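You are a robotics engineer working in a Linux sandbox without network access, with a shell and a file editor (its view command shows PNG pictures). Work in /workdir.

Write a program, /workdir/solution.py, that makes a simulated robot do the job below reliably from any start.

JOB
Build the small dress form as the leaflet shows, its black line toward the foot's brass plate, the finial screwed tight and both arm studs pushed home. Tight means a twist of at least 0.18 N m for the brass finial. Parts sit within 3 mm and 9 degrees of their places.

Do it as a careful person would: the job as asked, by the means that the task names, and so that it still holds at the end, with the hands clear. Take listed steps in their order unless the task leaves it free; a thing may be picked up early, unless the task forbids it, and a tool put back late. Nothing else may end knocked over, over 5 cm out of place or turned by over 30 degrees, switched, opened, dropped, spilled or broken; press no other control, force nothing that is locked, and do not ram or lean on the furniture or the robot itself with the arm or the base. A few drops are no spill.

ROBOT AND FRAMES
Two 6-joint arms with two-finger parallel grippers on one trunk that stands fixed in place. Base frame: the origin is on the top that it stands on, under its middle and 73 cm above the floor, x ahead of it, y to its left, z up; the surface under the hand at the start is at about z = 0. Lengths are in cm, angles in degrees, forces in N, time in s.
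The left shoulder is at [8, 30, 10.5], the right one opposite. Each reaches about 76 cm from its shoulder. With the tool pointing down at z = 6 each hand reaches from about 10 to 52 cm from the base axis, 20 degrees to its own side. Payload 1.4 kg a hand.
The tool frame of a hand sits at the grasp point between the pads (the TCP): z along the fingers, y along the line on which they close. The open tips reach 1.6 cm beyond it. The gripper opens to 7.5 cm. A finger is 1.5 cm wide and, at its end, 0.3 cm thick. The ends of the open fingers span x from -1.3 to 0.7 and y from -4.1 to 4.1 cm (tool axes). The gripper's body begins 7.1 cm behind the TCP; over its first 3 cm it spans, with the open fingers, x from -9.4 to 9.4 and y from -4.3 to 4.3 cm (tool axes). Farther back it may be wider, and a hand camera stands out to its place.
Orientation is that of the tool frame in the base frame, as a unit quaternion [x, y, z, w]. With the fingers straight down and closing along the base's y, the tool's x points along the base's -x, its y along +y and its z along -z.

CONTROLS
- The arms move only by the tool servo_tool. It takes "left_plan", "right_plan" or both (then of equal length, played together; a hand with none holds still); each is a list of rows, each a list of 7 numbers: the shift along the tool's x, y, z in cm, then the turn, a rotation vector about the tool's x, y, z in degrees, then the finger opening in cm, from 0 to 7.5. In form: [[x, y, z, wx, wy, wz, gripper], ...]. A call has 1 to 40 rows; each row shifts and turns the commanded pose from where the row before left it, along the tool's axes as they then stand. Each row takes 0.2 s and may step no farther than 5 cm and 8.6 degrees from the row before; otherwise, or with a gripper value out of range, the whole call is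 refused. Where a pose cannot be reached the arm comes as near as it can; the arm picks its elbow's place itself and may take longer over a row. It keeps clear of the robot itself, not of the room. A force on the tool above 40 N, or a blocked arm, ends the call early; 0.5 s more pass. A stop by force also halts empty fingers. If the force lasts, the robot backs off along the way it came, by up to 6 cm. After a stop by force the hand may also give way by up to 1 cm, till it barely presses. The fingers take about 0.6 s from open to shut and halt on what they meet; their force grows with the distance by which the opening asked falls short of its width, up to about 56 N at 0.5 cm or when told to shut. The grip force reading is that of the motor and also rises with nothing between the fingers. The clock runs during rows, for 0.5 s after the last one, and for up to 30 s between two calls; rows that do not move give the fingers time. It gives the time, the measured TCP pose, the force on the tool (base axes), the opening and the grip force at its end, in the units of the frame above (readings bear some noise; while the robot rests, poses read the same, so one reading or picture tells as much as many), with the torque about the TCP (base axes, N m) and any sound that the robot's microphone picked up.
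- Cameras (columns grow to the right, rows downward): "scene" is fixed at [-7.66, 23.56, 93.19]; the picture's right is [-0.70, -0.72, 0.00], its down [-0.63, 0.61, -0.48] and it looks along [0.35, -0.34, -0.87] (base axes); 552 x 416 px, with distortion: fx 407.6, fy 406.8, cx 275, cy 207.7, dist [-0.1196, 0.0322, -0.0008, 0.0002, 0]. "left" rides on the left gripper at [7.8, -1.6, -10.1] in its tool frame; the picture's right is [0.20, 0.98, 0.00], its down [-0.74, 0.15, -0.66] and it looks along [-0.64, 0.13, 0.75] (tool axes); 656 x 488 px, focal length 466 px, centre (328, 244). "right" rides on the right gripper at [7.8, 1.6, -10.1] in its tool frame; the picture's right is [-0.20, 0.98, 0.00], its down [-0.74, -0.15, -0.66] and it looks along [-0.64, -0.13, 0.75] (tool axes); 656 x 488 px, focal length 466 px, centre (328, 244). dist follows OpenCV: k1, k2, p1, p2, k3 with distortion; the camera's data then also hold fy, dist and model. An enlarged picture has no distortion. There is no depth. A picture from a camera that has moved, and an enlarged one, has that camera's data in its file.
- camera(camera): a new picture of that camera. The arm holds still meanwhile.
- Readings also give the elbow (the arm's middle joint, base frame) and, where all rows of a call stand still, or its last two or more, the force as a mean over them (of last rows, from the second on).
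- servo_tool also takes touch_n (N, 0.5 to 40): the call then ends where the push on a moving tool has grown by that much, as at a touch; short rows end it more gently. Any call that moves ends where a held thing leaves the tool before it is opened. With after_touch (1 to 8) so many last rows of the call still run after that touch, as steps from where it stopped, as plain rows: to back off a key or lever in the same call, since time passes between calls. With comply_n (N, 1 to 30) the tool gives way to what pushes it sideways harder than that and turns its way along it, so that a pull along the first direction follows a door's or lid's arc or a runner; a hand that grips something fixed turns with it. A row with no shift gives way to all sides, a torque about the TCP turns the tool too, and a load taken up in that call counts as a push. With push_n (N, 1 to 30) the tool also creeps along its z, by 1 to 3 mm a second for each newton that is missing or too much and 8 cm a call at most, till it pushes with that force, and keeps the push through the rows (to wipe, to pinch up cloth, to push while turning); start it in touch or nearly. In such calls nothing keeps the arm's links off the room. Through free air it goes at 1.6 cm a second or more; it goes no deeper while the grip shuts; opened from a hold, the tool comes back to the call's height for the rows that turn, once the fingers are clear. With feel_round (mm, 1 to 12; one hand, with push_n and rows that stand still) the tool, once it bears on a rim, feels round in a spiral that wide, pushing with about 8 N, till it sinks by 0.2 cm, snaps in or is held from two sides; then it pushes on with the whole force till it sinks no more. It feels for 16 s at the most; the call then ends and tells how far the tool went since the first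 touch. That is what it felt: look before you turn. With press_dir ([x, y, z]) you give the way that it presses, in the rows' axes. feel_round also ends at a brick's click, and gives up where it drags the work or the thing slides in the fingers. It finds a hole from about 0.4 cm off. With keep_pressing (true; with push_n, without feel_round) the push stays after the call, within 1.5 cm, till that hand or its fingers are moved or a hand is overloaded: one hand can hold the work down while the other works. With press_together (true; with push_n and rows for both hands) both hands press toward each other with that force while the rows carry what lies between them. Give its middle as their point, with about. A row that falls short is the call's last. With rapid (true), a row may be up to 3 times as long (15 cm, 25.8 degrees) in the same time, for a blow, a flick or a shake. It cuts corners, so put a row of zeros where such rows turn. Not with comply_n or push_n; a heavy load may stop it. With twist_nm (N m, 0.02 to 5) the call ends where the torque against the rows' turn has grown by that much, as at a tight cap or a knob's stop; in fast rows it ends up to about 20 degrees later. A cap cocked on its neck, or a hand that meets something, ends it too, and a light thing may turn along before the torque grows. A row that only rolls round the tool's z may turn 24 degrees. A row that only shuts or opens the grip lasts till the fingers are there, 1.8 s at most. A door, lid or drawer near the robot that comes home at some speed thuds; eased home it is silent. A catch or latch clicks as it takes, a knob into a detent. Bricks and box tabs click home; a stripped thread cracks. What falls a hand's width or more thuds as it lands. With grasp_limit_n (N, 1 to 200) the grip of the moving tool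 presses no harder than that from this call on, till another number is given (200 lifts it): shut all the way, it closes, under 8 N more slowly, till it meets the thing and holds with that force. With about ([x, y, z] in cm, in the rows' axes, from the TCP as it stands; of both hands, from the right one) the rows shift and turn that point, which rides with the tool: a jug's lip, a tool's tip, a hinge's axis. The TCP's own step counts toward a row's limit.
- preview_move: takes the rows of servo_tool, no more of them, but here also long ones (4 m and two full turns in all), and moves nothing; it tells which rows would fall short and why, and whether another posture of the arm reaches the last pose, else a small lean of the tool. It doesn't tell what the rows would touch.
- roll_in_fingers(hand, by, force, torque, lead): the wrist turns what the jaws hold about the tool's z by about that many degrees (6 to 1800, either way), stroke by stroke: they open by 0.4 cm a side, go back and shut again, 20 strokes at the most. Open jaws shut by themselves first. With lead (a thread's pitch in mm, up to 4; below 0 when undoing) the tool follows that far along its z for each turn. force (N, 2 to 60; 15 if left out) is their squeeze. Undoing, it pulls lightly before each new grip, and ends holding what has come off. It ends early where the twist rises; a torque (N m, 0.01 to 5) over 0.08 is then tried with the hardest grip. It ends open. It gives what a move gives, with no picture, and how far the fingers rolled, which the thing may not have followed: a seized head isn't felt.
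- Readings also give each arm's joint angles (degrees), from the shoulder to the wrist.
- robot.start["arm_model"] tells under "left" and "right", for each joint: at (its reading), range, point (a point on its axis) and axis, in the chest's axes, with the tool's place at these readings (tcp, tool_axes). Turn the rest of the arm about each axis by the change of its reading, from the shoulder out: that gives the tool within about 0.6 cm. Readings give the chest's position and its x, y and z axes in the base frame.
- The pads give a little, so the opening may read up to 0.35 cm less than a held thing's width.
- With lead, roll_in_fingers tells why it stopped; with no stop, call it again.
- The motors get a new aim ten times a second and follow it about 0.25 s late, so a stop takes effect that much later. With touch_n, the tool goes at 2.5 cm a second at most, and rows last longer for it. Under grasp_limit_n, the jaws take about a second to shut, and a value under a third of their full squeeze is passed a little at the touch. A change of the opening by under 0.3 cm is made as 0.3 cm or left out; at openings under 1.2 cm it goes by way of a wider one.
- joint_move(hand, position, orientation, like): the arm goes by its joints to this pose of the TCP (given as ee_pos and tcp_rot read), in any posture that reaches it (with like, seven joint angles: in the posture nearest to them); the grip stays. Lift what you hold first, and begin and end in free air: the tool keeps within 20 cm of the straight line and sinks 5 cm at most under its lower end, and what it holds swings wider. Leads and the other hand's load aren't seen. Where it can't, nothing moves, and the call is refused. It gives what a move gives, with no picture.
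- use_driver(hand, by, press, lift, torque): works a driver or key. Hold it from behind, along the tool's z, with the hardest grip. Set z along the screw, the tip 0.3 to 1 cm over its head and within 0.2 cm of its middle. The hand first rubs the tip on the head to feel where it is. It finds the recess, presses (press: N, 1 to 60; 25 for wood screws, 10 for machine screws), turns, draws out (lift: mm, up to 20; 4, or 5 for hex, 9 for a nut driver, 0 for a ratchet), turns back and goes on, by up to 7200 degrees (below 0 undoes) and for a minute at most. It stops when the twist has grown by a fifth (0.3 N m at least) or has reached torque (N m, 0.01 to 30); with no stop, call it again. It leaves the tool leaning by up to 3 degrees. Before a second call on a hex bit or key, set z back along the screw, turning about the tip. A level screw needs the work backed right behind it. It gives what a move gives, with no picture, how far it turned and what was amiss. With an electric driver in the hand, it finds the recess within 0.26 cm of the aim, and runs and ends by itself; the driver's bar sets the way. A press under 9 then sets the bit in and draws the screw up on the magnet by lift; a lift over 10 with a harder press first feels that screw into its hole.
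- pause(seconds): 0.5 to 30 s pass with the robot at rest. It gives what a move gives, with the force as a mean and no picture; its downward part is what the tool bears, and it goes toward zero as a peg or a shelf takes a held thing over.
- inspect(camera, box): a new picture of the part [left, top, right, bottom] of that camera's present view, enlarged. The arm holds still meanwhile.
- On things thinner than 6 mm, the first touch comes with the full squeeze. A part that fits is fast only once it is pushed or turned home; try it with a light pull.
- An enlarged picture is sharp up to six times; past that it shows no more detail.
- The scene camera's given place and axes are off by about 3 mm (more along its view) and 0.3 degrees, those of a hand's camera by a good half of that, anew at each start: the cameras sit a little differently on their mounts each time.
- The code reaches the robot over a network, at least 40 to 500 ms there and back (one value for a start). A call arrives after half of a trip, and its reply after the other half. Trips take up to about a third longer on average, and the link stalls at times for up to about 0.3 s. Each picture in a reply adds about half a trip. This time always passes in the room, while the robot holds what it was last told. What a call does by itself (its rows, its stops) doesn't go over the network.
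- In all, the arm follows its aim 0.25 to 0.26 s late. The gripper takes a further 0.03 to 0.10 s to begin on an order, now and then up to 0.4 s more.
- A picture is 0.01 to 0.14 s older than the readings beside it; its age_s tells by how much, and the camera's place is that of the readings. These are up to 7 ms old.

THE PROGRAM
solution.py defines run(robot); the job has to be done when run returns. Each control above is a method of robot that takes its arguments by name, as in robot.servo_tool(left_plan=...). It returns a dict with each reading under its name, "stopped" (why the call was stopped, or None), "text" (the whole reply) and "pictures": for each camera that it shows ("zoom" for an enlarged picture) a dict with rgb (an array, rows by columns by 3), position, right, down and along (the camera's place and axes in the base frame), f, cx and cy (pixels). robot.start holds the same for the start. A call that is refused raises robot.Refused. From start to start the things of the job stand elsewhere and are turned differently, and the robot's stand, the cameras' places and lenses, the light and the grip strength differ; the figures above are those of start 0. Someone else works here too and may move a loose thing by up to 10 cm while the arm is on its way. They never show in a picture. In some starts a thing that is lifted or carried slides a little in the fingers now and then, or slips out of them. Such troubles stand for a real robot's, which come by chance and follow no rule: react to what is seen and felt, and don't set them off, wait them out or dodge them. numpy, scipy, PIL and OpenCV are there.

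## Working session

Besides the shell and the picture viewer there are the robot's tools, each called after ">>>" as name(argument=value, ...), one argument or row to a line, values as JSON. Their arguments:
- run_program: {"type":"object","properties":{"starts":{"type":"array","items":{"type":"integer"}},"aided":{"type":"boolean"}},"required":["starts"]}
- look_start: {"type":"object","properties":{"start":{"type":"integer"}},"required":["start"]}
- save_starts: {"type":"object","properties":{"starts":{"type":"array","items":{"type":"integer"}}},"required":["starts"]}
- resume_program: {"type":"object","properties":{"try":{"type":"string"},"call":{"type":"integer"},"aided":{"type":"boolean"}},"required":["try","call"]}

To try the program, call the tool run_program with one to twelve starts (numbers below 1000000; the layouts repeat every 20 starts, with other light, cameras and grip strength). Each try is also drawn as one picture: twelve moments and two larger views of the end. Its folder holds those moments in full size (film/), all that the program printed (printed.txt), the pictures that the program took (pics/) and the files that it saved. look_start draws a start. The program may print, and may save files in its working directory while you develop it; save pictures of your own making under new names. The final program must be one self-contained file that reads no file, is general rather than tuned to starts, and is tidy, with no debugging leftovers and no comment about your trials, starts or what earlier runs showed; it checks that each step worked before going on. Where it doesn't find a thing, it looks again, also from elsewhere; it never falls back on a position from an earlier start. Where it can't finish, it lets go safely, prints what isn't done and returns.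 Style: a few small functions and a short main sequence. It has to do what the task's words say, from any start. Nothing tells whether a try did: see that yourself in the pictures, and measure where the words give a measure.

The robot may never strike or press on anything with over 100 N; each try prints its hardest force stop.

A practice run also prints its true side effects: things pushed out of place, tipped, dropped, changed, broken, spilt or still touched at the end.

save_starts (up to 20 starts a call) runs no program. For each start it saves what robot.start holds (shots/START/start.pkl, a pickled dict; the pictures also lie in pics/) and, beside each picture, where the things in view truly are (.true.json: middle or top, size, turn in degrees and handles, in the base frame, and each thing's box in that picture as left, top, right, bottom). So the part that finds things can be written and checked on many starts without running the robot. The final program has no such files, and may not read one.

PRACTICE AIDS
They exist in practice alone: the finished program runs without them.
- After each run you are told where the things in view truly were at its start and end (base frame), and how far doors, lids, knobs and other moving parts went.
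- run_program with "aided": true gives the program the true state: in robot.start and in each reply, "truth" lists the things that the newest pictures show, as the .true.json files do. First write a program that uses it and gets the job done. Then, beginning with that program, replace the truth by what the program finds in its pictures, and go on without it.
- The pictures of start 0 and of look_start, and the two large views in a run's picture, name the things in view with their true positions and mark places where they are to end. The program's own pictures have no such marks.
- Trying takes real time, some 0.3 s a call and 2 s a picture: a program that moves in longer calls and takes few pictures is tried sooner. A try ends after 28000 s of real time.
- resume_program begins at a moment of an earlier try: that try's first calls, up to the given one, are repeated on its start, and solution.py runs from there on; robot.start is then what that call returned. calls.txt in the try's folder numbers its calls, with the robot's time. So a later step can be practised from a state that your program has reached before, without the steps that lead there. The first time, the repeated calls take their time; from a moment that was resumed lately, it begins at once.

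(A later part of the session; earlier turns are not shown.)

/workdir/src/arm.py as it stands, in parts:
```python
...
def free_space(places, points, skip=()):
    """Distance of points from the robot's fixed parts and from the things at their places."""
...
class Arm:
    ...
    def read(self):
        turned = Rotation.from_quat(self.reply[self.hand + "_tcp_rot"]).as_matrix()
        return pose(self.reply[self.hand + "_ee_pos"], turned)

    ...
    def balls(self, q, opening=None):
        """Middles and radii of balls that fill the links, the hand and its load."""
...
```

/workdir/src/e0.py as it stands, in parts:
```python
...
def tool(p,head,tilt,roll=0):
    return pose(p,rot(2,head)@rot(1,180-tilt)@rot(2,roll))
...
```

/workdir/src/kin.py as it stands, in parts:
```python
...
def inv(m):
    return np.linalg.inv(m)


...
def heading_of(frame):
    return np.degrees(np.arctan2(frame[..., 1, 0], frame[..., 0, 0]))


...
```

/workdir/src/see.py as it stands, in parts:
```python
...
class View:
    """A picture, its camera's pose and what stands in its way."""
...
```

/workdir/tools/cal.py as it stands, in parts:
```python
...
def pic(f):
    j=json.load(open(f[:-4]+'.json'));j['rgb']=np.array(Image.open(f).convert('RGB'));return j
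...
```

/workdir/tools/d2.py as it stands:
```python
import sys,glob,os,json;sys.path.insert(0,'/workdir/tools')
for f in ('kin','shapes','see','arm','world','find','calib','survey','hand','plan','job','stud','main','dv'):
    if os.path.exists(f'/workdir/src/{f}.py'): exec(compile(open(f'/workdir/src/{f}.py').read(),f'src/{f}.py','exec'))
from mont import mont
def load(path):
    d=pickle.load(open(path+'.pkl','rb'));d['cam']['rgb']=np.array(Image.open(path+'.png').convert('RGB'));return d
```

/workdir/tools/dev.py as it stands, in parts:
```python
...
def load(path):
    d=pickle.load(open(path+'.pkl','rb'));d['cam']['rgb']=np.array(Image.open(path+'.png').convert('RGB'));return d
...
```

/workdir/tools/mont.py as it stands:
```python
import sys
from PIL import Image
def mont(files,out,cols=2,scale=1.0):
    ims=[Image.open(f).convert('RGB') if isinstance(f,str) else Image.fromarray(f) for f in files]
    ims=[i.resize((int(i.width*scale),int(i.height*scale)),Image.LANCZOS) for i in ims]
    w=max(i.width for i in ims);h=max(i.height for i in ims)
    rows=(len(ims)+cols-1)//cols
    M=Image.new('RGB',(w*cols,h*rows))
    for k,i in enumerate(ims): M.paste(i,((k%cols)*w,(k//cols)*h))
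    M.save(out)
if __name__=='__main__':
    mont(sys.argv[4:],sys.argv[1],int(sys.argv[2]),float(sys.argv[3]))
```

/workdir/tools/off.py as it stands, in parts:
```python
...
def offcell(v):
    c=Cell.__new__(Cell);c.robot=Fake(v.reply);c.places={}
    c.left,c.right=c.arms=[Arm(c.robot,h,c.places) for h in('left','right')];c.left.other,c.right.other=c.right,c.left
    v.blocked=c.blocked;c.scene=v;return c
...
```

```bash
cd /workdir && cat src/arm.py
```

```text
# ---------------------------------------------------------------- free space

# Upright blocks that bound each thing: middle x, y, half length, half width, corner radius, bottom, top.
BLOCKS = {
    "foot": [(0, 0, 6.8, 6.8, 6.8, 0, 1.4), (0, 0, 1.7, 1.5, 0, 0, 3.4)],
    "column": [(0, 0, 0.7, 0.5, 0, 0, 25.3), (0, 0, 1.4, 1.4, 1.4, 2, 2.4)],
    "holder": [(0, 0, 5, 6, 0, 0, 0.8), (0, 3, 1.7, 1.5, 0, 0, 2.9), (0, -3.8, 2, 1, 0, 0, 5)],
    "stem": [(0, 0, 1.65, 1.65, 1.65, 0, 3.8)],
    "hem plate": [(0, 0, 4.4, 2.9, 2.7, 0, 0.8)],
    "hip": [(0, 0.2, 4.35, 2.9, 2.7, 0, 3.6)],
    "waist": [(0, 0, 4, 2.65, 2.5, 0, 3.2)],
    "rib": [(0, -0.2, 3.6, 2.5, 2.4, 0, 2)],
    "bust": [(0, -0.4, 4, 2.85, 2.5, 0, 2.6)],
    "shoulder": [(0, 0, 4, 2.55, 2.3, 0, 2.4), (0, 0, 2.5, 1.7, 1.6, 0, 3.4)],
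    "neck": [(0, 0, 1.45, 1.45, 1.45, 0, 1.7)],
    "neck plate": [(0, 0, 1.7, 1.7, 1.7, 0, 0.8)],
    "finial": [(0, 0, 1.35, 1.35, 1.35, 0, 2.7)],
    "stud 1": [(0, 0, 1.05, 1.05, 1.05, 1.6, 2.85), (0, 0, 0.35, 0.35, 0.35, 0, 1.6)],
    "stud 2": [(0, 0, 1.05, 1.05, 1.05, 1.6, 2.85), (0, 0, 0.35, 0.35, 0.35, 0, 1.6)],
}
ROBOT_BLOCKS = [(0, 0, 5.5, 5.5, 5.5, 0, 14), (-8, 0, 10, 3.5, 3.5, 0, 90),
                (6.4, 30, 6, 6, 6, 0, 14.2), (6.4, -30, 6, 6, 6, 0, 14.2),
                (5, 30, 4.7, 11, 2, 0, 6.2), (5, -30, 4.7, 11, 2, 0, 6.2)]
# Balls that fill a finger (y from its pad outward) and the gripper's body: x, y, z, radius.
FINGER_BALLS = np.array([
    (-0.1, 0.1, 1.0, 0.6), (-0.1, 0.1, 0, 0.7), (-1.2, 0.1, 0, 0.6), (-0.2, 0.2, -1.4, 0.8), (-2.1, 0.2, -1.4, 0.7),
    (-0.4, 0.6, -3, 1.0), (-3.0, 0.6, -3, 1.0), (-0.7, 1.2, -5.3, 1.4), (-3, 1.2, -5.3, 1.4), (-5.5, 1.2, -5.3, 1.4),
    (-8.2, 1.2, -6.6, 1.5), (-0.7, 1.2, -8, 1.5), (-4.4, 1.2, -8, 1.5), (-8.2, 1.2, -8.5, 1.5)])
BODY_BALLS = np.array([(x, y, -8.8, 1.8) for x in (-1, -4.4, -7.8) for y in (-2.8, 0, 2.8)] + [(-4.4, 0, -12.5, 3.4)])
TRAVEL_ROOM = 2.0
RANDOM = np.random.default_rng(0)


def hand_balls(hand, opening):
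    side = 1 if hand == "right" else -1
    finger = FINGER_BALLS + [0, opening / 2, 0, 0]
    stalk = np.linspace((-1, 0.4 * side, -12.6, 0.8), (7, 1.6 * side, -11.4, 0.8), 5)
    return np.vstack([finger, finger * [1, -1, 1, 1], BODY_BALLS, stalk, [(8.7, 1.8 * side, -11.1, 1.8)]])


def thing_balls(name):
    balls = []
    for x, y, a, b, corner, low, high in BLOCKS[name]:
        radius = min(b, (high - low) / 2)
        for z in np.linspace(low + radius, high - radius, int((high - low) / 2) + 1):
            middles = ring(z, a - radius, b - radius, 2 if corner else SQUARE)[::48 if a - radius < 0.3 else 3]
            balls += [(*middle, radius) for middle in middles + [x, y, 0]]
    return np.array(balls)


def link_balls(hand, q):
    """Middles of the balls that fill an arm's links; the first four are the upper arm's."""
    shoulder, elbow, wrist, root, _ = chain(hand, q)
    plane = rot(2, q[..., 0])
    knee = elbow + plane @ rot(1, q[..., 1:3].sum(-1)) @ [-6.0, 0, 3]
    motor = root + plane @ rot(1, q[..., 1:4].sum(-1)) @ [-5.5, 0, 0]
    upper = [shoulder + (elbow - shoulder) * t for t in (0.2, 0.45, 0.7, 1)]
    fore = [knee + (wrist - knee) * t for t in (0, 0.25, 0.5, 0.75, 1)]
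    return np.stack(upper + fore + [root, motor], -2), np.array([4, 4, 4.5, 5.5, 6, 6, 6, 6, 6, 5, 5])


def block_distance(points, block):
    x, y, a, b, corner, low, high = block
    dx, dy = np.abs(points[..., 0] - x) - a + corner, np.abs(points[..., 1] - y) - b + corner
    flat = np.hypot(np.maximum(dx, 0), np.maximum(dy, 0)) + np.minimum(np.maximum(dx, dy), 0) - corner
    dz = np.maximum(points[..., 2] - high, low - points[..., 2])
    return np.hypot(np.maximum(flat, 0), np.maximum(dz, 0)) + np.minimum(np.maximum(flat, dz), 0)


def leaflet_distance(points):
    """Distance from the leaning leaflet, from the wall behind it and from the far side of the aisle along the table."""
    x, y, z = np.moveaxis(points, -1, 0)
    board = np.maximum(block_distance(points, (0, 0, 21, 9.7, 0, 0, 26.5)), 0.495 * z - 0.869 * (y + 9.7))
    return np.min([board, 11 - 0.04 * np.abs(x) - y, y + 87], 0)


def free_space(places, points, skip=()):
    """Distance of points from the robot's fixed parts and from the things at their places."""
    room = np.min([block_distance(points, block) for block in ROBOT_BLOCKS], 0)
    for name, place in places.items():
        if name not in skip:
            local = (points - place[:3, 3]) @ place[:3, :3]
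            near = [leaflet_distance(local)] if name == "leaflet" else [block_distance(local, b) for b in BLOCKS[name]]
            room = np.minimum(room, np.min(near, 0))
    return room


# ---------------------------------------------------------------- arms

class Trouble(Exception):
    """A step did not work out."""


class OutOfReach(Trouble):
    """A move was not begun because the arm could not follow it."""


def tool_pose(position, heading, tilt, lean=0.0):
    """The tool with its fingers swung up from straight down by tilt, toward heading."""
    return pose(position, rot(2, heading) @ rot(0, lean) @ rot(1, 180 - np.asarray(tilt)))


class Arm:
    """One arm, moved in true tool poses. Its joints are springs, so a force is asked for as a bend of them."""

    GAINS = np.array([80.0, 80, 80, 10, 10, 10])
    FRICTION = np.array([0.7, 1.1, 1.5, 1.5, 1.4, 0.9])

    def __init__(self, robot, hand, places):
        self.robot, self.hand, self.places = robot, hand, places
        self.other = None
        self.reply = robot.start
        self.opening = self.width
        self.errors, self.doubt, self.leeway = np.zeros(9), 2.5, 0.0
        self.hazards, self.barred = [], []
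        self.given_mount = self.mount = None
        self.held, self.hold, self.load, self.weight = None, None, {}, 0.0
        self.bias, self.force = np.zeros(6), np.zeros(6)
        self.command = self.read
        self.posture = self.q

    @property
    def read(self):
        turned = Rotation.from_quat(self.reply[self.hand + "_tcp_rot"]).as_matrix()
        return pose(self.reply[self.hand + "_ee_pos"], turned)

    @property
    def q(self):
        return inverse(self.hand, self.read)[0]

    @property
    def tool(self):
        return self.tool_at(self.q)

    @property
    def aim(self):
        return self.tool_at(self.posture)

    @property
    def width(self):
        return self.reply[self.hand + "_grip_width"]

    def joints(self, tools):
        q, reach = inverse(self.hand, pose(-self.errors[6:]) @ tools)
        q = q - self.errors[:6]
        return q, np.minimum(reach, np.minimum(q - Q_LOW, Q_HIGH - q).min(-1))

    def tool_at(self, q, errors=None):
        """The true tool pose for joint readings; errors are the joints' zero errors and a shift of the base."""
        errors = self.errors if errors is None else errors
        return pose(errors[6:]) @ forward(self.hand, q + errors[:6])

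    def hides(self, eye, points, q=None):
        middles, radii = self.balls(self.q if q is None else q)
        return near_sight_lines(eye, points, middles, radii + 0.7).any(0)

    def screen(self):
        """A test for the sight lines that the hand and its load block as they stand now."""
        hand = Mesh([*finger_solids(self.width - 0.15), box(-4.3, 0, 5.2, 4.5, -15, -7)])
        load, local = {self.held: self.hold} if self.held else {}, inv(self.tool)

        def blocked(eye, points, skip):
            eye, points = apply(local, eye)[0], apply(local, points)
            return hand.hides(eye, points) | behind_things(load, eye, points, skip)

        return blocked

    def look(self):
        """A view through the hand's camera, with the joint readings that it was taken at."""
        view = View(self.robot.camera(camera=self.hand)["pictures"][self.hand])
        if self.mount is None:
            self.given_mount = self.mount = inv(self.read) @ view.camera
        view.q = inverse(self.hand, view.camera @ inv(self.given_mount))[0]
        view.camera = self.tool_at(view.q) @ self.mount
        screens = self.screen(), self.other.screen(), partial(behind_things, self.places)
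        view.blocked = lambda *sight: np.any([screen(*sight) for screen in screens], 0)
        return view

    def balls(self, q, opening=None):
        """Middles and radii of balls that fill the links, the hand and its load."""
        balls = hand_balls(self.hand, self.width if opening is None else opening)
        for name, at in self.load.items() if self.held else ():
            load = thing_balls(name)
            balls = np.vstack([balls, np.c_[apply(self.hold @ at, load[:, :3]), load[:, 3]]])
        links, radii = link_balls(self.hand, q)
        middles = np.concatenate([links + self.errors[6:], apply(self.tool_at(q), balls[:, :3])], -2)
        return middles, np.r_[radii, balls[:, 3]]

    def room(self, q, opening=None, skip=(), low=False, alone=False):
        """Least gap to anything for each posture; low lets the fingertips and the load reach the table."""
        points, radii = self.balls(q, opening)
        room = (free_space(self.places, points[:, 2:], skip) - radii[2:]).min(1) + self.leeway
        height = points[..., 2] - radii
        for x, y, top in self.hazards:
            room = np.minimum(room, (block_distance(points[:, 3:], (x, y, 3, 3, 0, 0, top)) - radii[3:]).min(1))
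        for posture in self.barred:
            room = np.minimum(room, np.abs(q - posture).max(1) / 4 - 1)
        if low:
            height = height + 3.0 * (apply(inv(self.tool_at(q)), points)[..., 2] > -4.5)
        own = np.linalg.norm(points[:, 11:, None] - points[:, None, :4], axis=-1) - radii[11:, None] - radii[:4]
        room = np.minimum(np.minimum(room, height.min(1)) - self.doubt, own.min((1, 2)) - 0.4)
        return room if alone else np.minimum(room, self.apart(q, self.other.q, opening) - 1.0)

    def apart(self, q, other_q, opening=None):
        """Gap to the other arm for each posture."""
        (points, radii), (others, sizes) = self.balls(q, opening), self.other.balls(other_q)
        return ((cdist(points.reshape(-1, 3), others) - sizes).min(1).reshape(points.shape[:2]) - radii).min(1)

    def fits(self, tools, room=0.5, spare=5.0, **how):
        """Which of the tool poses are in reach and clear of everything."""
        q, reach = self.joints(tools)
        good = reach > spare
        if good.any():
            good[good] = self.room(q[good], **how) > room
        return good

    def anchor(self):
        """Make the robot's commanded pose known again by sending it to where the arm stands."""
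        self.posture = np.clip(self.q, Q_LOW + 1, Q_HIGH - 1)
        self.command = forward(self.hand, self.posture)
        quaternion = Rotation.from_matrix(self.command[:3, :3]).as_quat()
        try:
            self.reply = self.robot.joint_move(hand=self.hand, position=self.command[:3, 3].tolist(),
                                               orientation=quaternion.tolist())
        except self.robot.Refused:
            self.command = self.read
        self.bias, self.force = np.zeros(6), np.zeros(6)

    def rows(self, commands):
        rows, last = [], self.command
        for command in commands:
            shift, angle = gap(last, command)
            count = int(max(shift / 4.9, angle / 8.4)) + 1
            for step in between(last, command, np.arange(1, count + 1) / count):
                row = inv(last) @ step
                rows.append(([*row[:3, 3].tolist(), *rotvec(row).tolist(), float(self.opening)], step))
                last = step
        return rows

    def play(self, commands, **options):
        rows = self.rows(commands)
        for first in range(0, len(rows), 40):
            plan, ends = zip(*rows[first:first + 40])
            plan = {self.hand + "_plan": list(plan)}
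            preview = self.robot.preview_move(**plan)["text"]
            if "short" in preview:
                dev_log("PREVIEW", preview[:130], quiet=True)  #dev
                if "body" in preview:
                    row = int(re.search(r"row (\d+)", preview)[1])
                    self.barred.append(inverse(self.hand, ends[row - 1])[0])
                self.anchor()
                raise OutOfReach(f"the {self.hand} arm cannot go that way")
            self.reply = self.other.reply = self.robot.servo_tool(**plan, **options)
            self.command = pose(ends[-1][:3, 3], turn(rotvec(ends[-1])))
            dev_reply(self)  #dev
            stopped, short = self.reply["stopped"], "short" in self.reply["text"]
            if stopped or short:
                self.anchor()
            if stopped or short and len(rows) > 1:
                raise Trouble(f"{self.hand} arm: {stopped or 'a move fell short'}")

    def bent(self, q, force):
        """The command that holds the arm at q while the tool bears its load and gives this force."""
        torque = jacobian(self.hand, q).T @ (force + [0, 0, self.weight, 0, 0, 0])
        return forward(self.hand, np.clip(q + self.bias + np.degrees(torque / self.GAINS), Q_LOW + 1, Q_HIGH - 1))

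    def course(self, legs):
        commands = []
        for tool, force, count in legs:
            force = np.r_[force, np.zeros(6)][:6]
            shift, angle = gap(self.aim, tool)
            shares = np.linspace(0, 1, max(count, int(shift / 2.5) + 1, int(angle / 6) + 1) + 1)[1:]
            q, reach = self.joints(between(self.aim, tool, shares))
            if reach.min() < -3:
                raise OutOfReach(f"the {self.hand} arm cannot reach along that line")
            commands += [self.bent(a, self.force + (force - self.force) * s) for a, s in zip(q, shares)]
            self.posture, self.force = q[-1], force
        return commands

    def go(self, *legs):
        """Move along straight legs, each a tool pose, the force to give there and the least number of rows."""
        self.play(self.course(legs))

    def settle(self, before, tool, within=0.12, tries=4):
        """Come in to a pose until the readings agree. Each joint comes from one side, so that its friction repeats."""
        self.go((before, 0, 3))
        q = self.joints(tool)[0]
        away = self.posture - q + np.sign(self.posture - q) * self.FRICTION
        self.posture = q
        for attempt in range(tries):
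            if attempt:
                self.trim()
            self.play([self.bent(q + share * away, self.force) for share in (0.7, 1, 1, 0.7, 0.45, 0.25, 0.1, 0)])
            shift, angle = gap(tool, self.tool)
            dev_log("   settle", shift, angle, quiet=True)  #dev
            if shift < within and angle < 7 * within:
                return

    def trim(self):
        """Add to later commands what the joints have lagged behind this one."""
        self.bias = np.clip(self.bias + self.posture - self.q, -5, 5)

    def jaws(self, opening, force=200.0):
        if 0 < opening == self.opening:
            return
        self.opening = min(opening, 7.5)
        self.play([self.command], grasp_limit_n=force)

    def passable(self, a, b, ends, upright):
        q = np.linspace(a, b, int(np.abs(a - b).max() / 2.5) + 2)
        if self.held and (self.tool_at(q) @ self.hold @ np.r_[upright[0], 0])[:, 2].min() < upright[1]:
            return False
        need = np.min([room - 0.2 + 0.06 * np.abs(q - end).max(1) for end, room in ends], 0)
        need = np.minimum(need, TRAVEL_ROOM)
        return all((self.room(q[k::4]) > need[k::4]).all() for k in (1, 3, 2, 0) if k < len(q))

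    def route(self, goal, direct):
        """Postures that lead clear of everything from here to the goal, by two random trees."""
        start = self.posture
        ends = list(zip((start, goal), self.room(np.array([start, goal]))))
        if ends[1][1] < -1.1 - self.doubt:
            dev_log("goal blocked", self.hand, ends[1][1], goal)  #dev
            raise OutOfReach(f"something is in the {self.hand} arm's way")
        upright = None
        if self.held:
            up = (self.aim @ self.hold)[2, :3]
            last = (self.tool_at(goal) @ self.hold)[2, :3] @ up
            upright = up, min(last - 0.02, 0.98 if self.held in ("foot", "holder") else 0.8)
        if direct and self.passable(start, goal, ends, upright):
            return [start, goal]
        trees = [[start]], [[goal]]
        for attempt in range(60):
            q = start + (goal - start) * RANDOM.uniform(-0.2, 1.2, (30, 1)).clip(0, 1)
            jolt = RANDOM.normal(size=(30, 6)) * [15, 20, 20, 10, 5, 8] * min(0.6 + attempt / 12, 2.5)
            jolt[:, 3] -= jolt[:, 1] + jolt[:, 2]
            q = np.clip(q + jolt, Q_LOW + [4, 4, 36, 4, 12, 4], Q_HIGH - [4, 4, 4, 4, 12, 4])
            q = q[(self.room(q) > TRAVEL_ROOM) & (np.abs(self.joints(self.tool_at(q))[0] - q).max(1) < 1)]
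            for node in q[:8]:
                paths = []
                for tree in trees:
                    near = [tree[0]] + sorted(tree[1:], key=lambda path: np.linalg.norm(path[-1] - node))[:2]
                    path = next((p for p in near if self.passable(p[-1], node, ends, upright)), None)
                    if path:
                        tree.append(path + [node])
                        paths.append(path)
                if len(paths) == 2:
                    return paths[0] + [node] + paths[1][::-1]
        raise OutOfReach(f"no free way for the {self.hand} arm")

    def travel(self, tool, tries=3):
        """Go to a tool pose round whatever is in the way."""
        goal, reach = self.joints(tool)
        if reach < -1:
            raise OutOfReach(f"the {self.hand} arm does not reach there")
        way = self.route(goal, tries == 3)
        self.bias, self.force = np.zeros(6), np.zeros(6)
        commands = []
        for a, b in zip(way, way[1:]):
            poses = forward(self.hand, np.linspace(a, b, 11))
            shift, angle = gap(poses[:-1], poses[1:])
            count = int(10 * max(shift.max() / 4.2, angle.max() / 7.5) * (1.4 if self.held else 1)) + 3
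            pace = np.minimum(np.minimum(np.arange(1, count + 1), np.arange(count, 0, -1)), 3)
            commands += [self.bent(a + (b - a) * s, self.force) for s in np.cumsum(pace) / pace.sum()]
        self.posture = way[-1]
        try:
            self.play(commands + commands[-1:])
        except OutOfReach:
            dev_log("way", np.array(way), quiet=True)  #dev
            if tries == 1:
                raise
            self.travel(tool, tries - 1)
```

```bash
cd /workdir && python3 tools/mont.py v/a.png 3 0.75 runs/063_start210/t1scene.png runs/063_start210/t1right.png runs/063_start210/f239.jpg runs/063_start210/t2scene.png runs/063_start210/t2right.png runs/063_start210/f240.jpg runs/063_start210/t3scene.png runs/063_start210/t4scene.png runs/063_start210/t5scene.png; sed -n 1984,2050p runs/063_start210/calls.txt | tr '\n' ';' | cut -c1-1800
```

```text
1984 3093.4 s servo_tool;1985 3093.9 s camera;1986 3095.0 s camera;1987 3098.3 s preview_move;1988 3100.0 s servo_tool;1989 3100.5 s preview_move;1990 3105.1 s servo_tool;1991 3105.5 s camera;1992 3106.5 s preview_move;1993 3108.0 s servo_tool;1994 3108.5 s preview_move;1995 3111.0 s servo_tool;1996 3111.5 s preview_move;1997 3114.0 s servo_tool;1998 3114.5 s preview_move;1999 3117.1 s servo_tool;2000 3117.5 s preview_move;2001 3120.1 s servo_tool;2002 3120.5 s preview_move;2003 3122.1 s servo_tool;2004 3122.5 s preview_move;2005 3125.0 s servo_tool;2006 3125.5 s preview_move;2007 3128.0 s servo_tool;2008 3128.5 s preview_move;2009 3131.0 s servo_tool;2010 3131.4 s preview_move;2011 3133.9 s servo_tool;2012 3134.3 s preview_move;2013 3140.2 s servo_tool;2014 3140.7 s preview_move;2015 3142.1 s servo_tool;2016 3143.3 s joint_move;2017 3143.9 s camera;2018 3144.6 s camera;2019 3145.5 s camera;2020 3147.2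 s joint_move;2021 3148.3 s joint_move;2022 3148.7 s preview_move;2023 3150.1 s servo_tool;2024 3150.6 s preview_move;2025 3152.7 s servo_tool;2026 3153.1 s camera;2027 3156.5 s preview_move;2028 3158.0 s servo_tool;2029 3158.4 s preview_move;2030 3160.2 s servo_tool;2031 3160.6 s camera;2032 3161.5 s preview_move;2033 3163.1 s servo_tool;2034 3163.5 s preview_move;2035 3166.0 s servo_tool;2036 3166.4 s preview_move;2037 3168.9 s servo_tool;2038 3169.3 s preview_move;2039 3171.9 s servo_tool;2040 3172.3 s preview_move;2041 3174.8 s servo_tool;2042 3175.3 s preview_move;2043 3176.8 s servo_tool;2044 3177.3 s preview_move;2045 3179.8 s servo_tool;2046 3180.2 s preview_move;2047 3182.8 s servo_tool;2048 3183.9 s joint_move;2049 3184.4 s camera;2050 3185.3 s camera;
```

View /workdir/v/a.png

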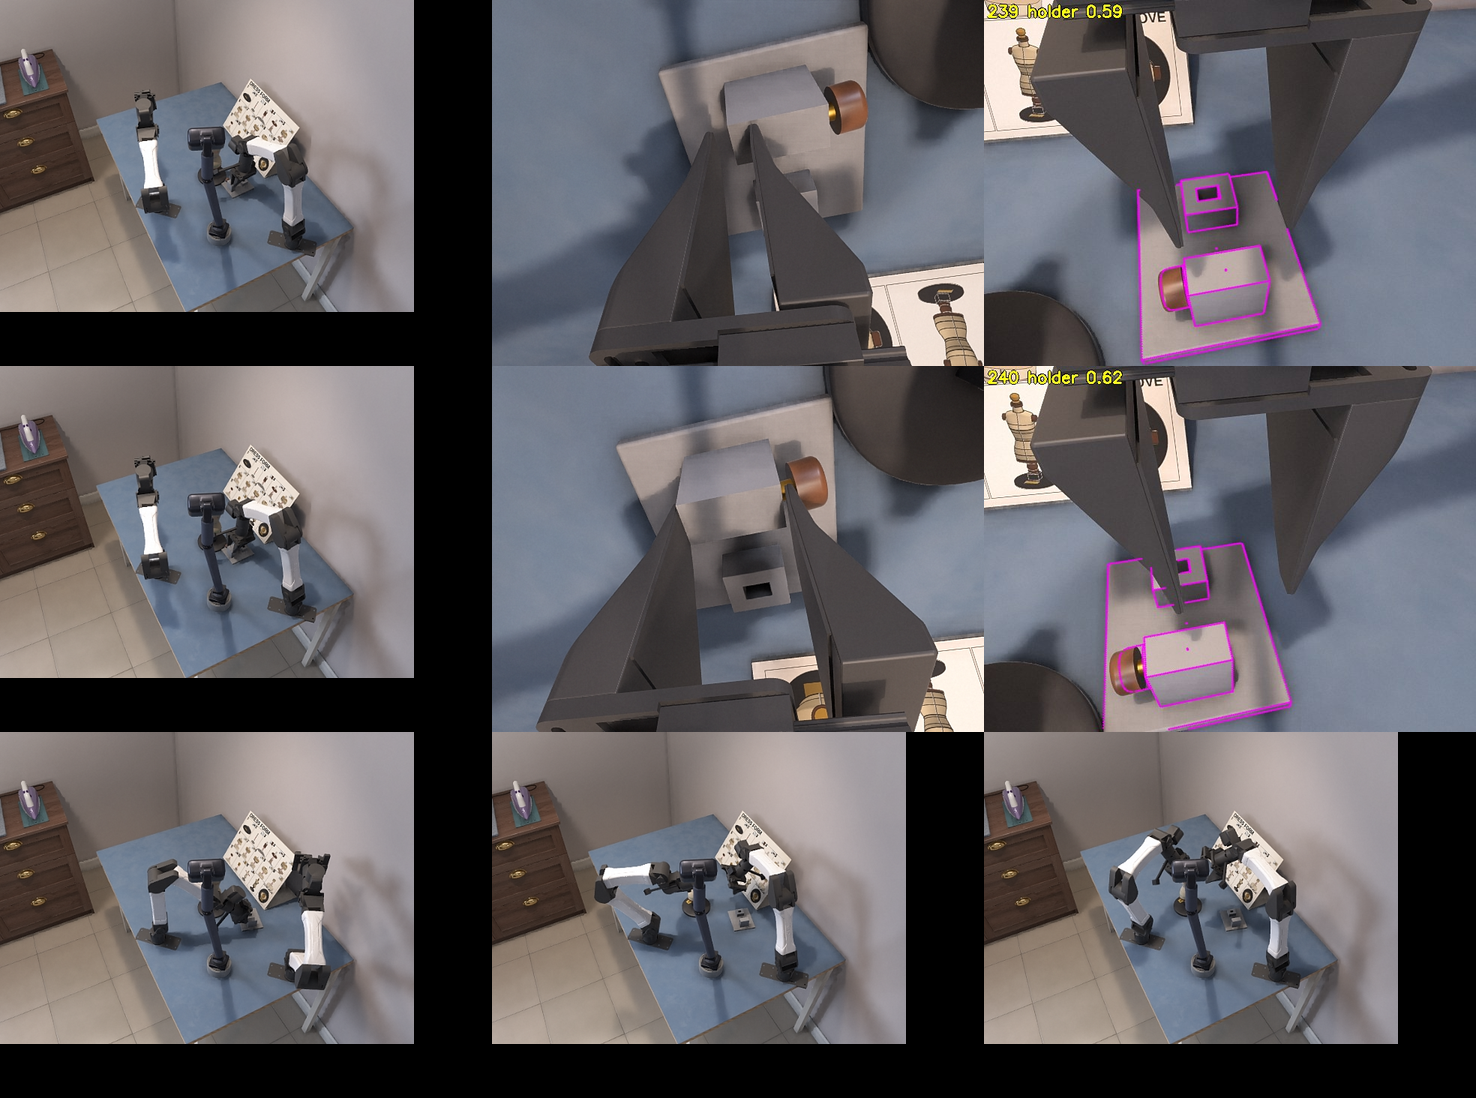

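```bash
cd /workdir && cat > /tmp/t2.py <<'E'
exec(open('/workdir/tools/cal.py').read())
import sys
def state(d,ck,t):
    st=pickle.load(open(f'{d}/ck_{ck}.pkl','rb'));r=pickle.load(open(f'{d}/t{t}right.pkl','rb'))['r']
    v=View(pic(sorted(glob.glob(d+'/pics/*scene.png'))[0]));v.reply=r;c=offcell(v);c.places.update(st['cell']['places'])
    for k,x in st['cell'].items():
        if k!='places': setattr(c,k,x)
    for a,dd in zip(c.arms,st['arms']): a.__dict__.update(dd);a.reply=r;a.posture=a.q
    return c,r
if __name__=='__main__':
  for t in (1,2):
    c,r=state('runs/063_start210','15',t);a=c.right
    print({k:v for k,v in r.items() if k.startswith('right')})
    P,R=a.balls(a.q,5.5);print('tool',a.tool.round(2),a.errors)
    for n,pl in c.places.items():
        d=free_space({n:pl},P[2:])-R[2:];print(n,pl[:3,3].round(1),round(heading_of(pl)),d.min().round(1),d.argmin()+2,P[d.argmin()+2].round(1))
E
timeout 200 python3 -u /tmp/t2.py
```

```text
Traceback (most recent call last):
  File "/tmp/t2.py", line 12, in <module>
    c,r=state('runs/063_start210','15',t);a=c.right
        ~~~~~^^^^^^^^^^^^^^^^^^^^^^^^^^^^
  File "/tmp/t2.py", line 5, in state
    v=View(pic(sorted(glob.glob(d+'/pics/*scene.png'))[0]));v.reply=r;c=offcell(v);c.places.update(st['cell']['places'])
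                                                                        ~~~~~~~^^^
  File "<string>", line 7, in offcell
  File "src/arm.py", line 115, in __init__
    self.opening = self.width
                   ^^^^^^^^^^
  File "src/arm.py", line 143, in width
    return self.reply[self.hand + "_grip_width"]
           ~~~~~~~~~~^^^^^^^^^^^^^^^^^^^^^^^^^^^
KeyError: 'left_grip_width'
```

```bash
cd /workdir && python3 -c "
import pickle
r=pickle.load(open('runs/063_start210/t1right.pkl','rb'))
print(r)
"; ls runs/063_start210/pics | grep -E "^(199|20[0-5])" ; cat runs/063_start210/pics/2019_right.json; cat tools/off.py
```

```text
{'cam': {'position': array([19.75,  6.39, 17.64]), 'right': array([0.8351, 0.5478, 0.0479]), 'down': array([ 0.4176, -0.6884,  0.5931]), 'along': array([ 0.3579, -0.4754, -0.8036]), 'f': 466.3, 'cx': 328.0, 'cy': 244.0, 'age_s': 0.018}, 'r': {'stopped': None, 'text': 'taken', 'taken': ''}}
2041_right.json
2041_right.png
2042_scene.json
2042_scene.png
2047_right.json
2047_right.png
exec(open('/workdir/tools/d2.py').read())
class Fake:
    class Refused(Exception): pass
    def __init__(s,reply): s.start=reply
def offcell(v):
    c=Cell.__new__(Cell);c.robot=Fake(v.reply);c.places={}
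    c.left,c.right=c.arms=[Arm(c.robot,h,c.places) for h in('left','right')];c.left.other,c.right.other=c.right,c.left
    v.blocked=c.blocked;c.scene=v;return c
def setview(c,v):
    for a in c.arms: a.reply=v.reply
    v.blocked=c.blocked
S18=[21,22,23,24,25,26,27,28,30,31,32,35]
def closeup(v,n,P,size=330,half=None,text=None,mesh=None):
    pts,al,_=visible_outline(v,mesh or MESHES[n],P,(n,));u=v.project(pts);m=(u.min(0)+u.max(0))/2;h=half or np.ptp(u,axis=0).max()*.6;z=size/2/h
    im=cv2.warpAffine(v.rgb,np.c_[z*np.eye(2),size/2-z*m],(size,size),flags=cv2.INTER_CUBIC)
    e=Edges(v,pts,1,45);cl=e.nearest(e.project(pts),e.normals(pts,al),max(.04,.7/e.scale))[1]
    for p,c_ in zip((u-m)*z+size/2,cl): cv2.circle(im,tuple((p*16).round().astype(int)),12,(0,255,0) if c_>.35 else (255,0,0),-1,cv2.LINE_AA,4)
    return label(im,text or n)
def handviews(s,h):
    ds=[load(f[:-4]) for f in sorted(glob.glob(f'runs/016_start{s}/{h}??.pkl'))]
    rep={}
    for k in('left','right'):
        T=forward(k,np.array([25 if k=='left' else -25,-50,120,10,0,0.]));rep.update({k+'_ee_pos':T[:3,3],k+'_tcp_rot':Rotation.from_matrix(T[:3,:3]).as_quat(),k+'_grip_width':7.5})
    v=View(ds[0]['cam']);v.reply=rep;c=offcell(v);a=getattr(c,h);c.places.update(ds[0]['places']);V=[]
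    for d in ds:
        T=d['read'];a.reply=dict(rep,**{h+'_ee_pos':T[:3,3],h+'_tcp_rot':Rotation.from_matrix(T[:3,:3]).as_quat()})
        c.robot.camera=lambda camera:dict(pictures={h:d['cam']});V.append(a.look())
    return c,a,V
def layout(s):
    T={}
    for f in glob.glob(f'shots/{s}/pics/*.true.json'):
        j=json.load(open(f));T.update(truths(dict(truth=j if isinstance(j,list) else j['things'])))
    for f in glob.glob(f'runs/018_start{s+20}/m?.pkl'): T={**pickle.load(open(f,'rb'))['truth'],**T}
    for f in glob.glob(f'runs/016_start{s}/left00.pkl'): T={**pickle.load(open(f,'rb'))['places'],**T}
    if 'leaflet' not in T: T['leaflet']=upright((61.7,-17.1 if s==16 else -10.1,0),-89)
    return Tcat: runs/063_start210/pics/2019_right.json: No such file or directory
```

```bash
cd /workdir && cat > tools/st.py <<'E'
exec(open('/workdir/tools/cal.py').read())
def state(d,ck,t=None):
    """cell at a checkpoint, with the arms where the trouble pictures number t were taken"""
    st=pickle.load(open(f'{d}/ck_{ck}.pkl','rb'));r=dict(st['reply'])
    if t:
        for h,dd in zip(('left','right'),st['arms']):
            cam=pickle.load(open(f'{d}/t{t}{h}.pkl','rb'))['cam'];T=View(dict(cam,rgb=None)).camera@inv(dd['given_mount'])
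            r.update({h+'_ee_pos':T[:3,3],h+'_tcp_rot':Rotation.from_matrix(T[:3,:3]).as_quat()})
    v=View(pic(sorted(glob.glob(d+'/pics/*scene.png'))[0]));v.reply=r;c=offcell(v);c.places.update(st['cell']['places'])
    for k,x in st['cell'].items():
        if k!='places': setattr(c,k,x)
    for a,dd in zip(c.arms,st['arms']): a.__dict__.update(dd);a.reply=r;a.posture=a.q
    return c
def gaps(c,a,q=None,opening=None,most=6):
    P,R=a.balls(a.q if q is None else q,opening)
    for n,pl in c.places.items():
        d=free_space({n:pl},P[2:])-R[2:]
        if d.min()<most: print('  ',n,pl[:3,3].round(1),round(heading_of(pl)),'gap',d.min().round(1),'ball',d.argmin()+2,P[d.argmin()+2].round(1))
E
cat > /tmp/t2.py <<'E'
exec(open('/workdir/tools/st.py').read())
for t in (1,2):
    c=state('runs/063_start210','15',t);a=c.right
    print('tool',a.tool.round(2),a.errors,a.q);gaps(c,a,opening=5.5)
E
timeout 200 python3 -u /tmp/t2.py; grep -n "^site\|^mount\|calib" runs/063_start210/log.txt | head; sed -n 660,752p runs/063_start210/log.txt | cut -c1-150 | grep -v "settle"
```

```text
tool [[-0.75  0.66  0.01 22.94]
 [ 0.66  0.74  0.07  0.38]
 [ 0.04  0.06 -1.    6.65]
 [ 0.    0.    0.    1.  ]] [ 0.3   0.34 -0.12  0.26  1.5  -2.99 -1.06  0.03 -0.  ] [ 50.91  14.27 102.07  59.67  -3.53  95.94]
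   holder [25.9 -2.8  0. ] -132 gap 0.0 ball 25 [21.1 -1.7  5.5]
   stud 2 [23.4  0.1  4. ] -132 gap 0.3 ball 11 [24.9  2.5  5.8]
   foot [29.8 12.3  0. ] 121 gap 5.4 ball 11 [24.9  2.5  5.8]
   hip [29.8 12.3  8.4] 121 gap 5.1 ball 18 [26.   2.5 12.1]
   waist [29.8 12.3 12. ] 121 gap 5.6 ball 18 [26.   2.5 12.1]
   rib [29.8 12.3 15.2] 121 gap 5.6 ball 10 [29.6  0.4 23.6]
   bust [29.8 12.3 17.2] 121 gap 4.0 ball 10 [29.6  0.4 23.6]
   shoulder [29.8 12.3 19.8] 121 gap 3.1 ball 10 [29.6  0.4 23.6]
   neck [29.8 12.3 23.2] 121 gap 5.4 ball 10 [29.6  0.4 23.6]
   neck plate [29.8 12.3 24.9] 121 gap 5.2 ball 10 [29.6  0.4 23.6]
   finial [29.8 12.3 25.7] 121 gap 5.7 ball 10 [29.6  0.4 23.6]
   stud 1 [31.  10.2 21.1] -59 gap 2.4 ball 10 [29.6  0.4 23.6]
tool [[-0.75  0.67  0.01 24.43]
 [ 0.67  0.74  0.04  1.7 ]
 [ 0.02  0.03 -1.    5.9 ]
 [ 0.    0.    0.    1.  ]] [ 0.3   0.34 -0.12  0.26  1.5  -2.99 -1.06  0.03 -0.  ] [50.75 20.04 95.94 61.53 -2.73 95.91]
   holder [25.9 -2.8  0. ] -132 gap -0.8 ball 25 [22.6 -0.4  4.8]
   stud 2 [23.4  0.1  4. ] -132 gap 0.4 ball 25 [22.6 -0.4  4.8]
   foot [29.8 12.3  0. ] 121 gap 3.7 ball 11 [26.4  3.8  5. ]
   column [29.8 12.3  1.4] 121 gap 4.4 ball 10 [31.2  2.2 22.8]
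   hem plate [29.8 12.3  7.6] 121 gap 4.1 ball 16 [26.9  3.8  9. ]
   hip [29.8 12.3  8.4] 121 gap 3.1 ball 18 [27.6  4.  11.3]
   waist [29.8 12.3 12. ] 121 gap 3.6 ball 22 [27.5  3.8 14. ]
   rib [29.8 12.3 15.2] 121 gap 3.8 ball 10 [31.2  2.2 22.8]
   bust [29.8 12.3 17.2] 121 gap 2.0 ball 10 [31.2  2.2 22.8]
   shoulder [29.8 12.3 19.8] 121 gap 1.3 ball 10 [31.2  2.2 22.8]
   neck [29.8 12.3 23.2] 121 gap 3.7 ball 10 [31.2  2.2 22.8]
   neck plate [29.8 12.3 24.9] 121 gap 3.7 ball 10 [31.2  2.2 22.8]
   finial [29.8 12.3 25.7] 121 gap 4.3 ball 10 [31.2  2.2 22.8]
   stud 1 [31.  10.2 21.1] -59 gap 0.3 ball 10 [31.2  2.2 22.8]
76:mount left 0.59 [-0.09  0.06  0.19]
78:mount left 0.61 [-0.09  0.07  0.21]
85:mount right 0.66 [-0.1  -0.14  0.23]
87:mount right 0.62 [-0.1  -0.13  0.22]
114:site 14.68 [30. 12.] 120.00
stroke [29.29 11.75 25.58] [0.08 0.04 0.14 0.07] 0.15 2.51 
  tri 198 finial 0.77 0.65 [-0.01 -0.03 -0.03  0.95 -0.25  0.21]
  tri 199 finial 0.83 0.78 [ 0.17  0.08  0.    0.66 -0.26 -0.03]
locate 200 foot 0.47 0.82 [0.23 0.06 0.2 ] [0.47 0.38 1.03]
locate 201 foot 0.46 0.81 [ 0.26 -0.03  0.25] [0.33 0.28 0.8 ]
locate 202 foot 0.44 0.81 [ 0.25 -0.    0.23] [0.38 0.31 0.19]
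locate 203 foot 0.46 0.81 [0.24 0.02 0.22] [ 0.4   0.28 -0.21]
locate 204 foot 0.46 0.81 [ 0.25 -0.    0.23] [0.32 0.33 0.11]
locate 205 foot 0.46 0.81 [0.17 0.12 0.15] [0.54 0.38 0.29]
locate 206 foot 0.45 0.82 [0.16 0.15 0.15] [ 0.53  0.39 -0.13]
stroke [29.27 11.77 25.56] [0.2  0.19 0.19 0.29 0.31 0.31 0.31 0.29] 0.37 2.51 
  tri 207 finial 0.79 0.64 [ 0.03 -0.11 -0.05  0.66  0.07  0.05]
  tri 208 finial 0.83 0.74 [ 0.26  0.1   0.01  0.73 -0.5  -0.03]
stroke [29.28 11.77 25.54] [0.4] 0.46 2.48 
locate 209 foot 0.46 0.81 [ 0.25 -0.03  0.24] [0.33 0.28 0.05]
CK 14 1767 2775.70
locate 210 holder 0.74 0.95 [ 0.19  0.36 -0.01] [0.36 0.6  0.2 ]
locate 211 holder 0.74 0.98 [ 0.13 -0.05 -0.04] [ 0.35  0.5  -0.09]
at [ 0.15 -0.08  0.01] [ 0.22 -0.01 -0.14] [ 0.04  1.05 -0.68 -1.17  0.24 -0.25]
shut stud 1 1.95
vantage left holder 3.19 [-53.67 -44.58 132.5   52.98   9.17 -28.84]
locate 212 holder 0.65 0.94 [-0.33 -0.18 -0.27] [-0.03  1.47  0.21]
locate 213 holder 0.66 0.95 [ 0.11 -0.1  -0.06] [-0.11  1.41  0.22]
drawn stud 1 left 0.90 moved 0.02
locate 214 holder 0.65 0.97 [-0.09  0.05  0.05] [-0.1   1.56  0.06]
drawn stud 1 left 2.40 moved 0.04
locate 215 holder 0.64 0.99 [-0.02  0.02  0.03] [-0.1   1.55 -0.02]
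drawn stud 1 left 3.54 moved 0.04
hold 216 stud 1 0.91 0.62 1.95 [-0.03 -0.03  0.07] [-0.63  0.57  0.33]
CK took stud 1 1809 2842.00
vantage left foot 3.36 [  25.77   19.07  120.84   76.17   56.64 -104.54]
locate 217 foot 0.64 0.87 [-0.08 -0.07  0.09] [-0.24  1.39 -1.82]
vantage left foot 6.84 [-65.83 -42.82 102.36  70.19 -25.13 -95.73]
  tri 218 stud 1 0.76 0.60 [-0.01  0.4  -0.03 -0.87 -0.56 -1.2 ]
  tri 219 stud 1 0.61 0.91 [ 0.09 -0.18 -0.55 -0.24 -0.1   0.38]
  tri 220 stud 1 0.61 0.94 [ 0.14 -0.01 -0.09 -0.17 -0.08  0.27]
  tri 221 column 0.60 0.32 [-0.16 -0.17  0.07  0.74 -0.57  0.18]
  tri 222 column 0.59 0.55 [ 0.01 -0.14 -0.18  1.36 -0.33 -1.21]
  tri 223 hole 0.93 0.67 [-0.14 -0.01  0.01  0.05  0.04 -0.05]
hole [-0.03 -0.37 -0.05] None
caught [0.05 0.13] None
  tri 224 stud 1 0.82 0.64 [ 0.12 -0.5   0.09  0.22  0.13 -0.06]
  tri 225 stud 1 0.65 0.53 [ 0.18 -0.08 -0.63 -0.    0.09  0.6 ]
  tri 226 stud 1 0.66 0.48 [ 0.42 -0.01 -0.31  0.01  0.08  0.98]
  tri 227 column 0.52 0.28 [-0.58  0.14  0.07  0.98 -0.87  0.37]
  tri 228 column 0.60 0.46 [-0.43  0.32 -0.04 -0.27 -1.12 -1.03]
miss [-0.16 -0.15]
vantage left foot 4.00 [  34.95   13.91  124.74   78.79   57.78 -101.06]
locate 229 foot 0.64 0.87 [-0.09 -0.13  0.13] [-0.4   1.37  0.11]
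  tri 230 hole 0.91 1.00 [ 0.54  0.03 -0.4  -0.4  -0.22 -0.71]
  tri 231 hole 0.87 1.00 [ 0.48 -0.11 -0.21 -0.13 -0.07 -0.35]
  tri 232 hole 0.40 1.00 [ 0.44  0.4  -0.19 -0.06 -0.05 -0.11]
  tri 233 stud 1 0.73 1.00 [-0.1   0.05  0.22 -0.44 -0.3  -0.44]
  tri 234 hole 0.41 1.00 [-1.11  0.81  0.18  0.28  0.17  0.09]
  tri 235 stud 1 0.75 1.00 [ 0.04 -0.07  0.12 -0.15 -0.05 -0.69]
press 0.00 [(array([ 0.13,  0.02, -0.05]), 3), (array([ 0.1 ,  0.09, -1.05]), 0)]
press 0.10 [(array([ 0.14,  0.01, -0.07]), 4), (array([ 0.06,  0.17, -0.79]), 2)]
press 0.20 [(array([ 0.13,  0.04, -0.09]), 5), (array([ 0.04,  0.18, -0.71]), 7)]
press 0.30 [(array([ 0.13,  0.05, -0.1 ]), 8), (array([ 0.01,  0.07, -0.6 ]), 10)]
press 0.40 [(array([ 0.12,  0.16, -0.12]), 9), (array([-0.03,  0.07, -0.51]), 13)]
press 0.50 [(array([ 0.12,  0.25, -0.13]), 13), (array([-0.04,  0.05, -0.15]), 14)]
press 0.60 [(array([ 0.12,  0.3 , -0.15]), 13), (array([-0.02,  0.1 ,  0.04]), 14)]
press 0.70 [(array([ 0.12,  0.33, -0.19]), 16), (array([-0.03,  0.45,  0.66]), 14)]
press 0.80 [(array([ 0.11,  0.39, -0.2 ]), 19), (array([-0.06,  0.45,  0.72]), 20)]
press 0.90 [(array([ 0.11,  0.51, -0.2 ]), 20), (array([-0.08,  0.46,  0.79]), 21)]
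press 1.00 [(array([ 0.1 ,  0.55, -0.23]), 23), (array([-0.1 ,  0.47,  0.84]), 23)]
press 0.87 [(array([ 0.11,  0.56, -0.23]), 15), (array([-0.06,  0.44,  0.76]), 19)]
press 0.75 [(array([ 0.12,  0.54, -0.2 ]), 14), (array([-0.07,  0.4 ,  0.7 ]), 21)]
press 0.62 [(array([ 0.12,  0.56, -0.2 ]), 13), (array([-0.03,  0.37,  0.62]), 14)]
press 0.50 [(array([ 0.11,  0.49, -0.19]), 11), (array([-0.04,  0.35,  0.56]), 10)]
press 0.37 [(array([ 0.13,  0.44, -0.19]), 10), (array([-0.01,  0.3 ,  0.46]), 9)]
press 0.25 [(array([ 0.12,  0.47, -0.18]), 4), (array([0.04, 0.31, 0.37]), 1)]
press 0.12 [(array([ 0.13,  0.38, -0.21]), 5), (array([0.03, 0.23, 0.29]), 3)]
press 0.00 [(array([ 0.2 ,  0.02, -0.15]), 0), (array([0.07, 0.18, 0.03]), -1)]
vantage right foot 2.42 [ 41.94 -16.63 124.46   5.42 -24.03 107.74]
  tri 236 neck plate 0.73 0.72 [0.04 0.18 0.08 0.54 1.13 0.  ]
  tri 237 neck plate 0.72 0.72 [ 0.03  0.03 -0.02  0.64  0.97  0.01]
stands out 238 stud 1 0.89 [ 0.02  0.04 -0.06] None
CK 15 1984 3093.40
```

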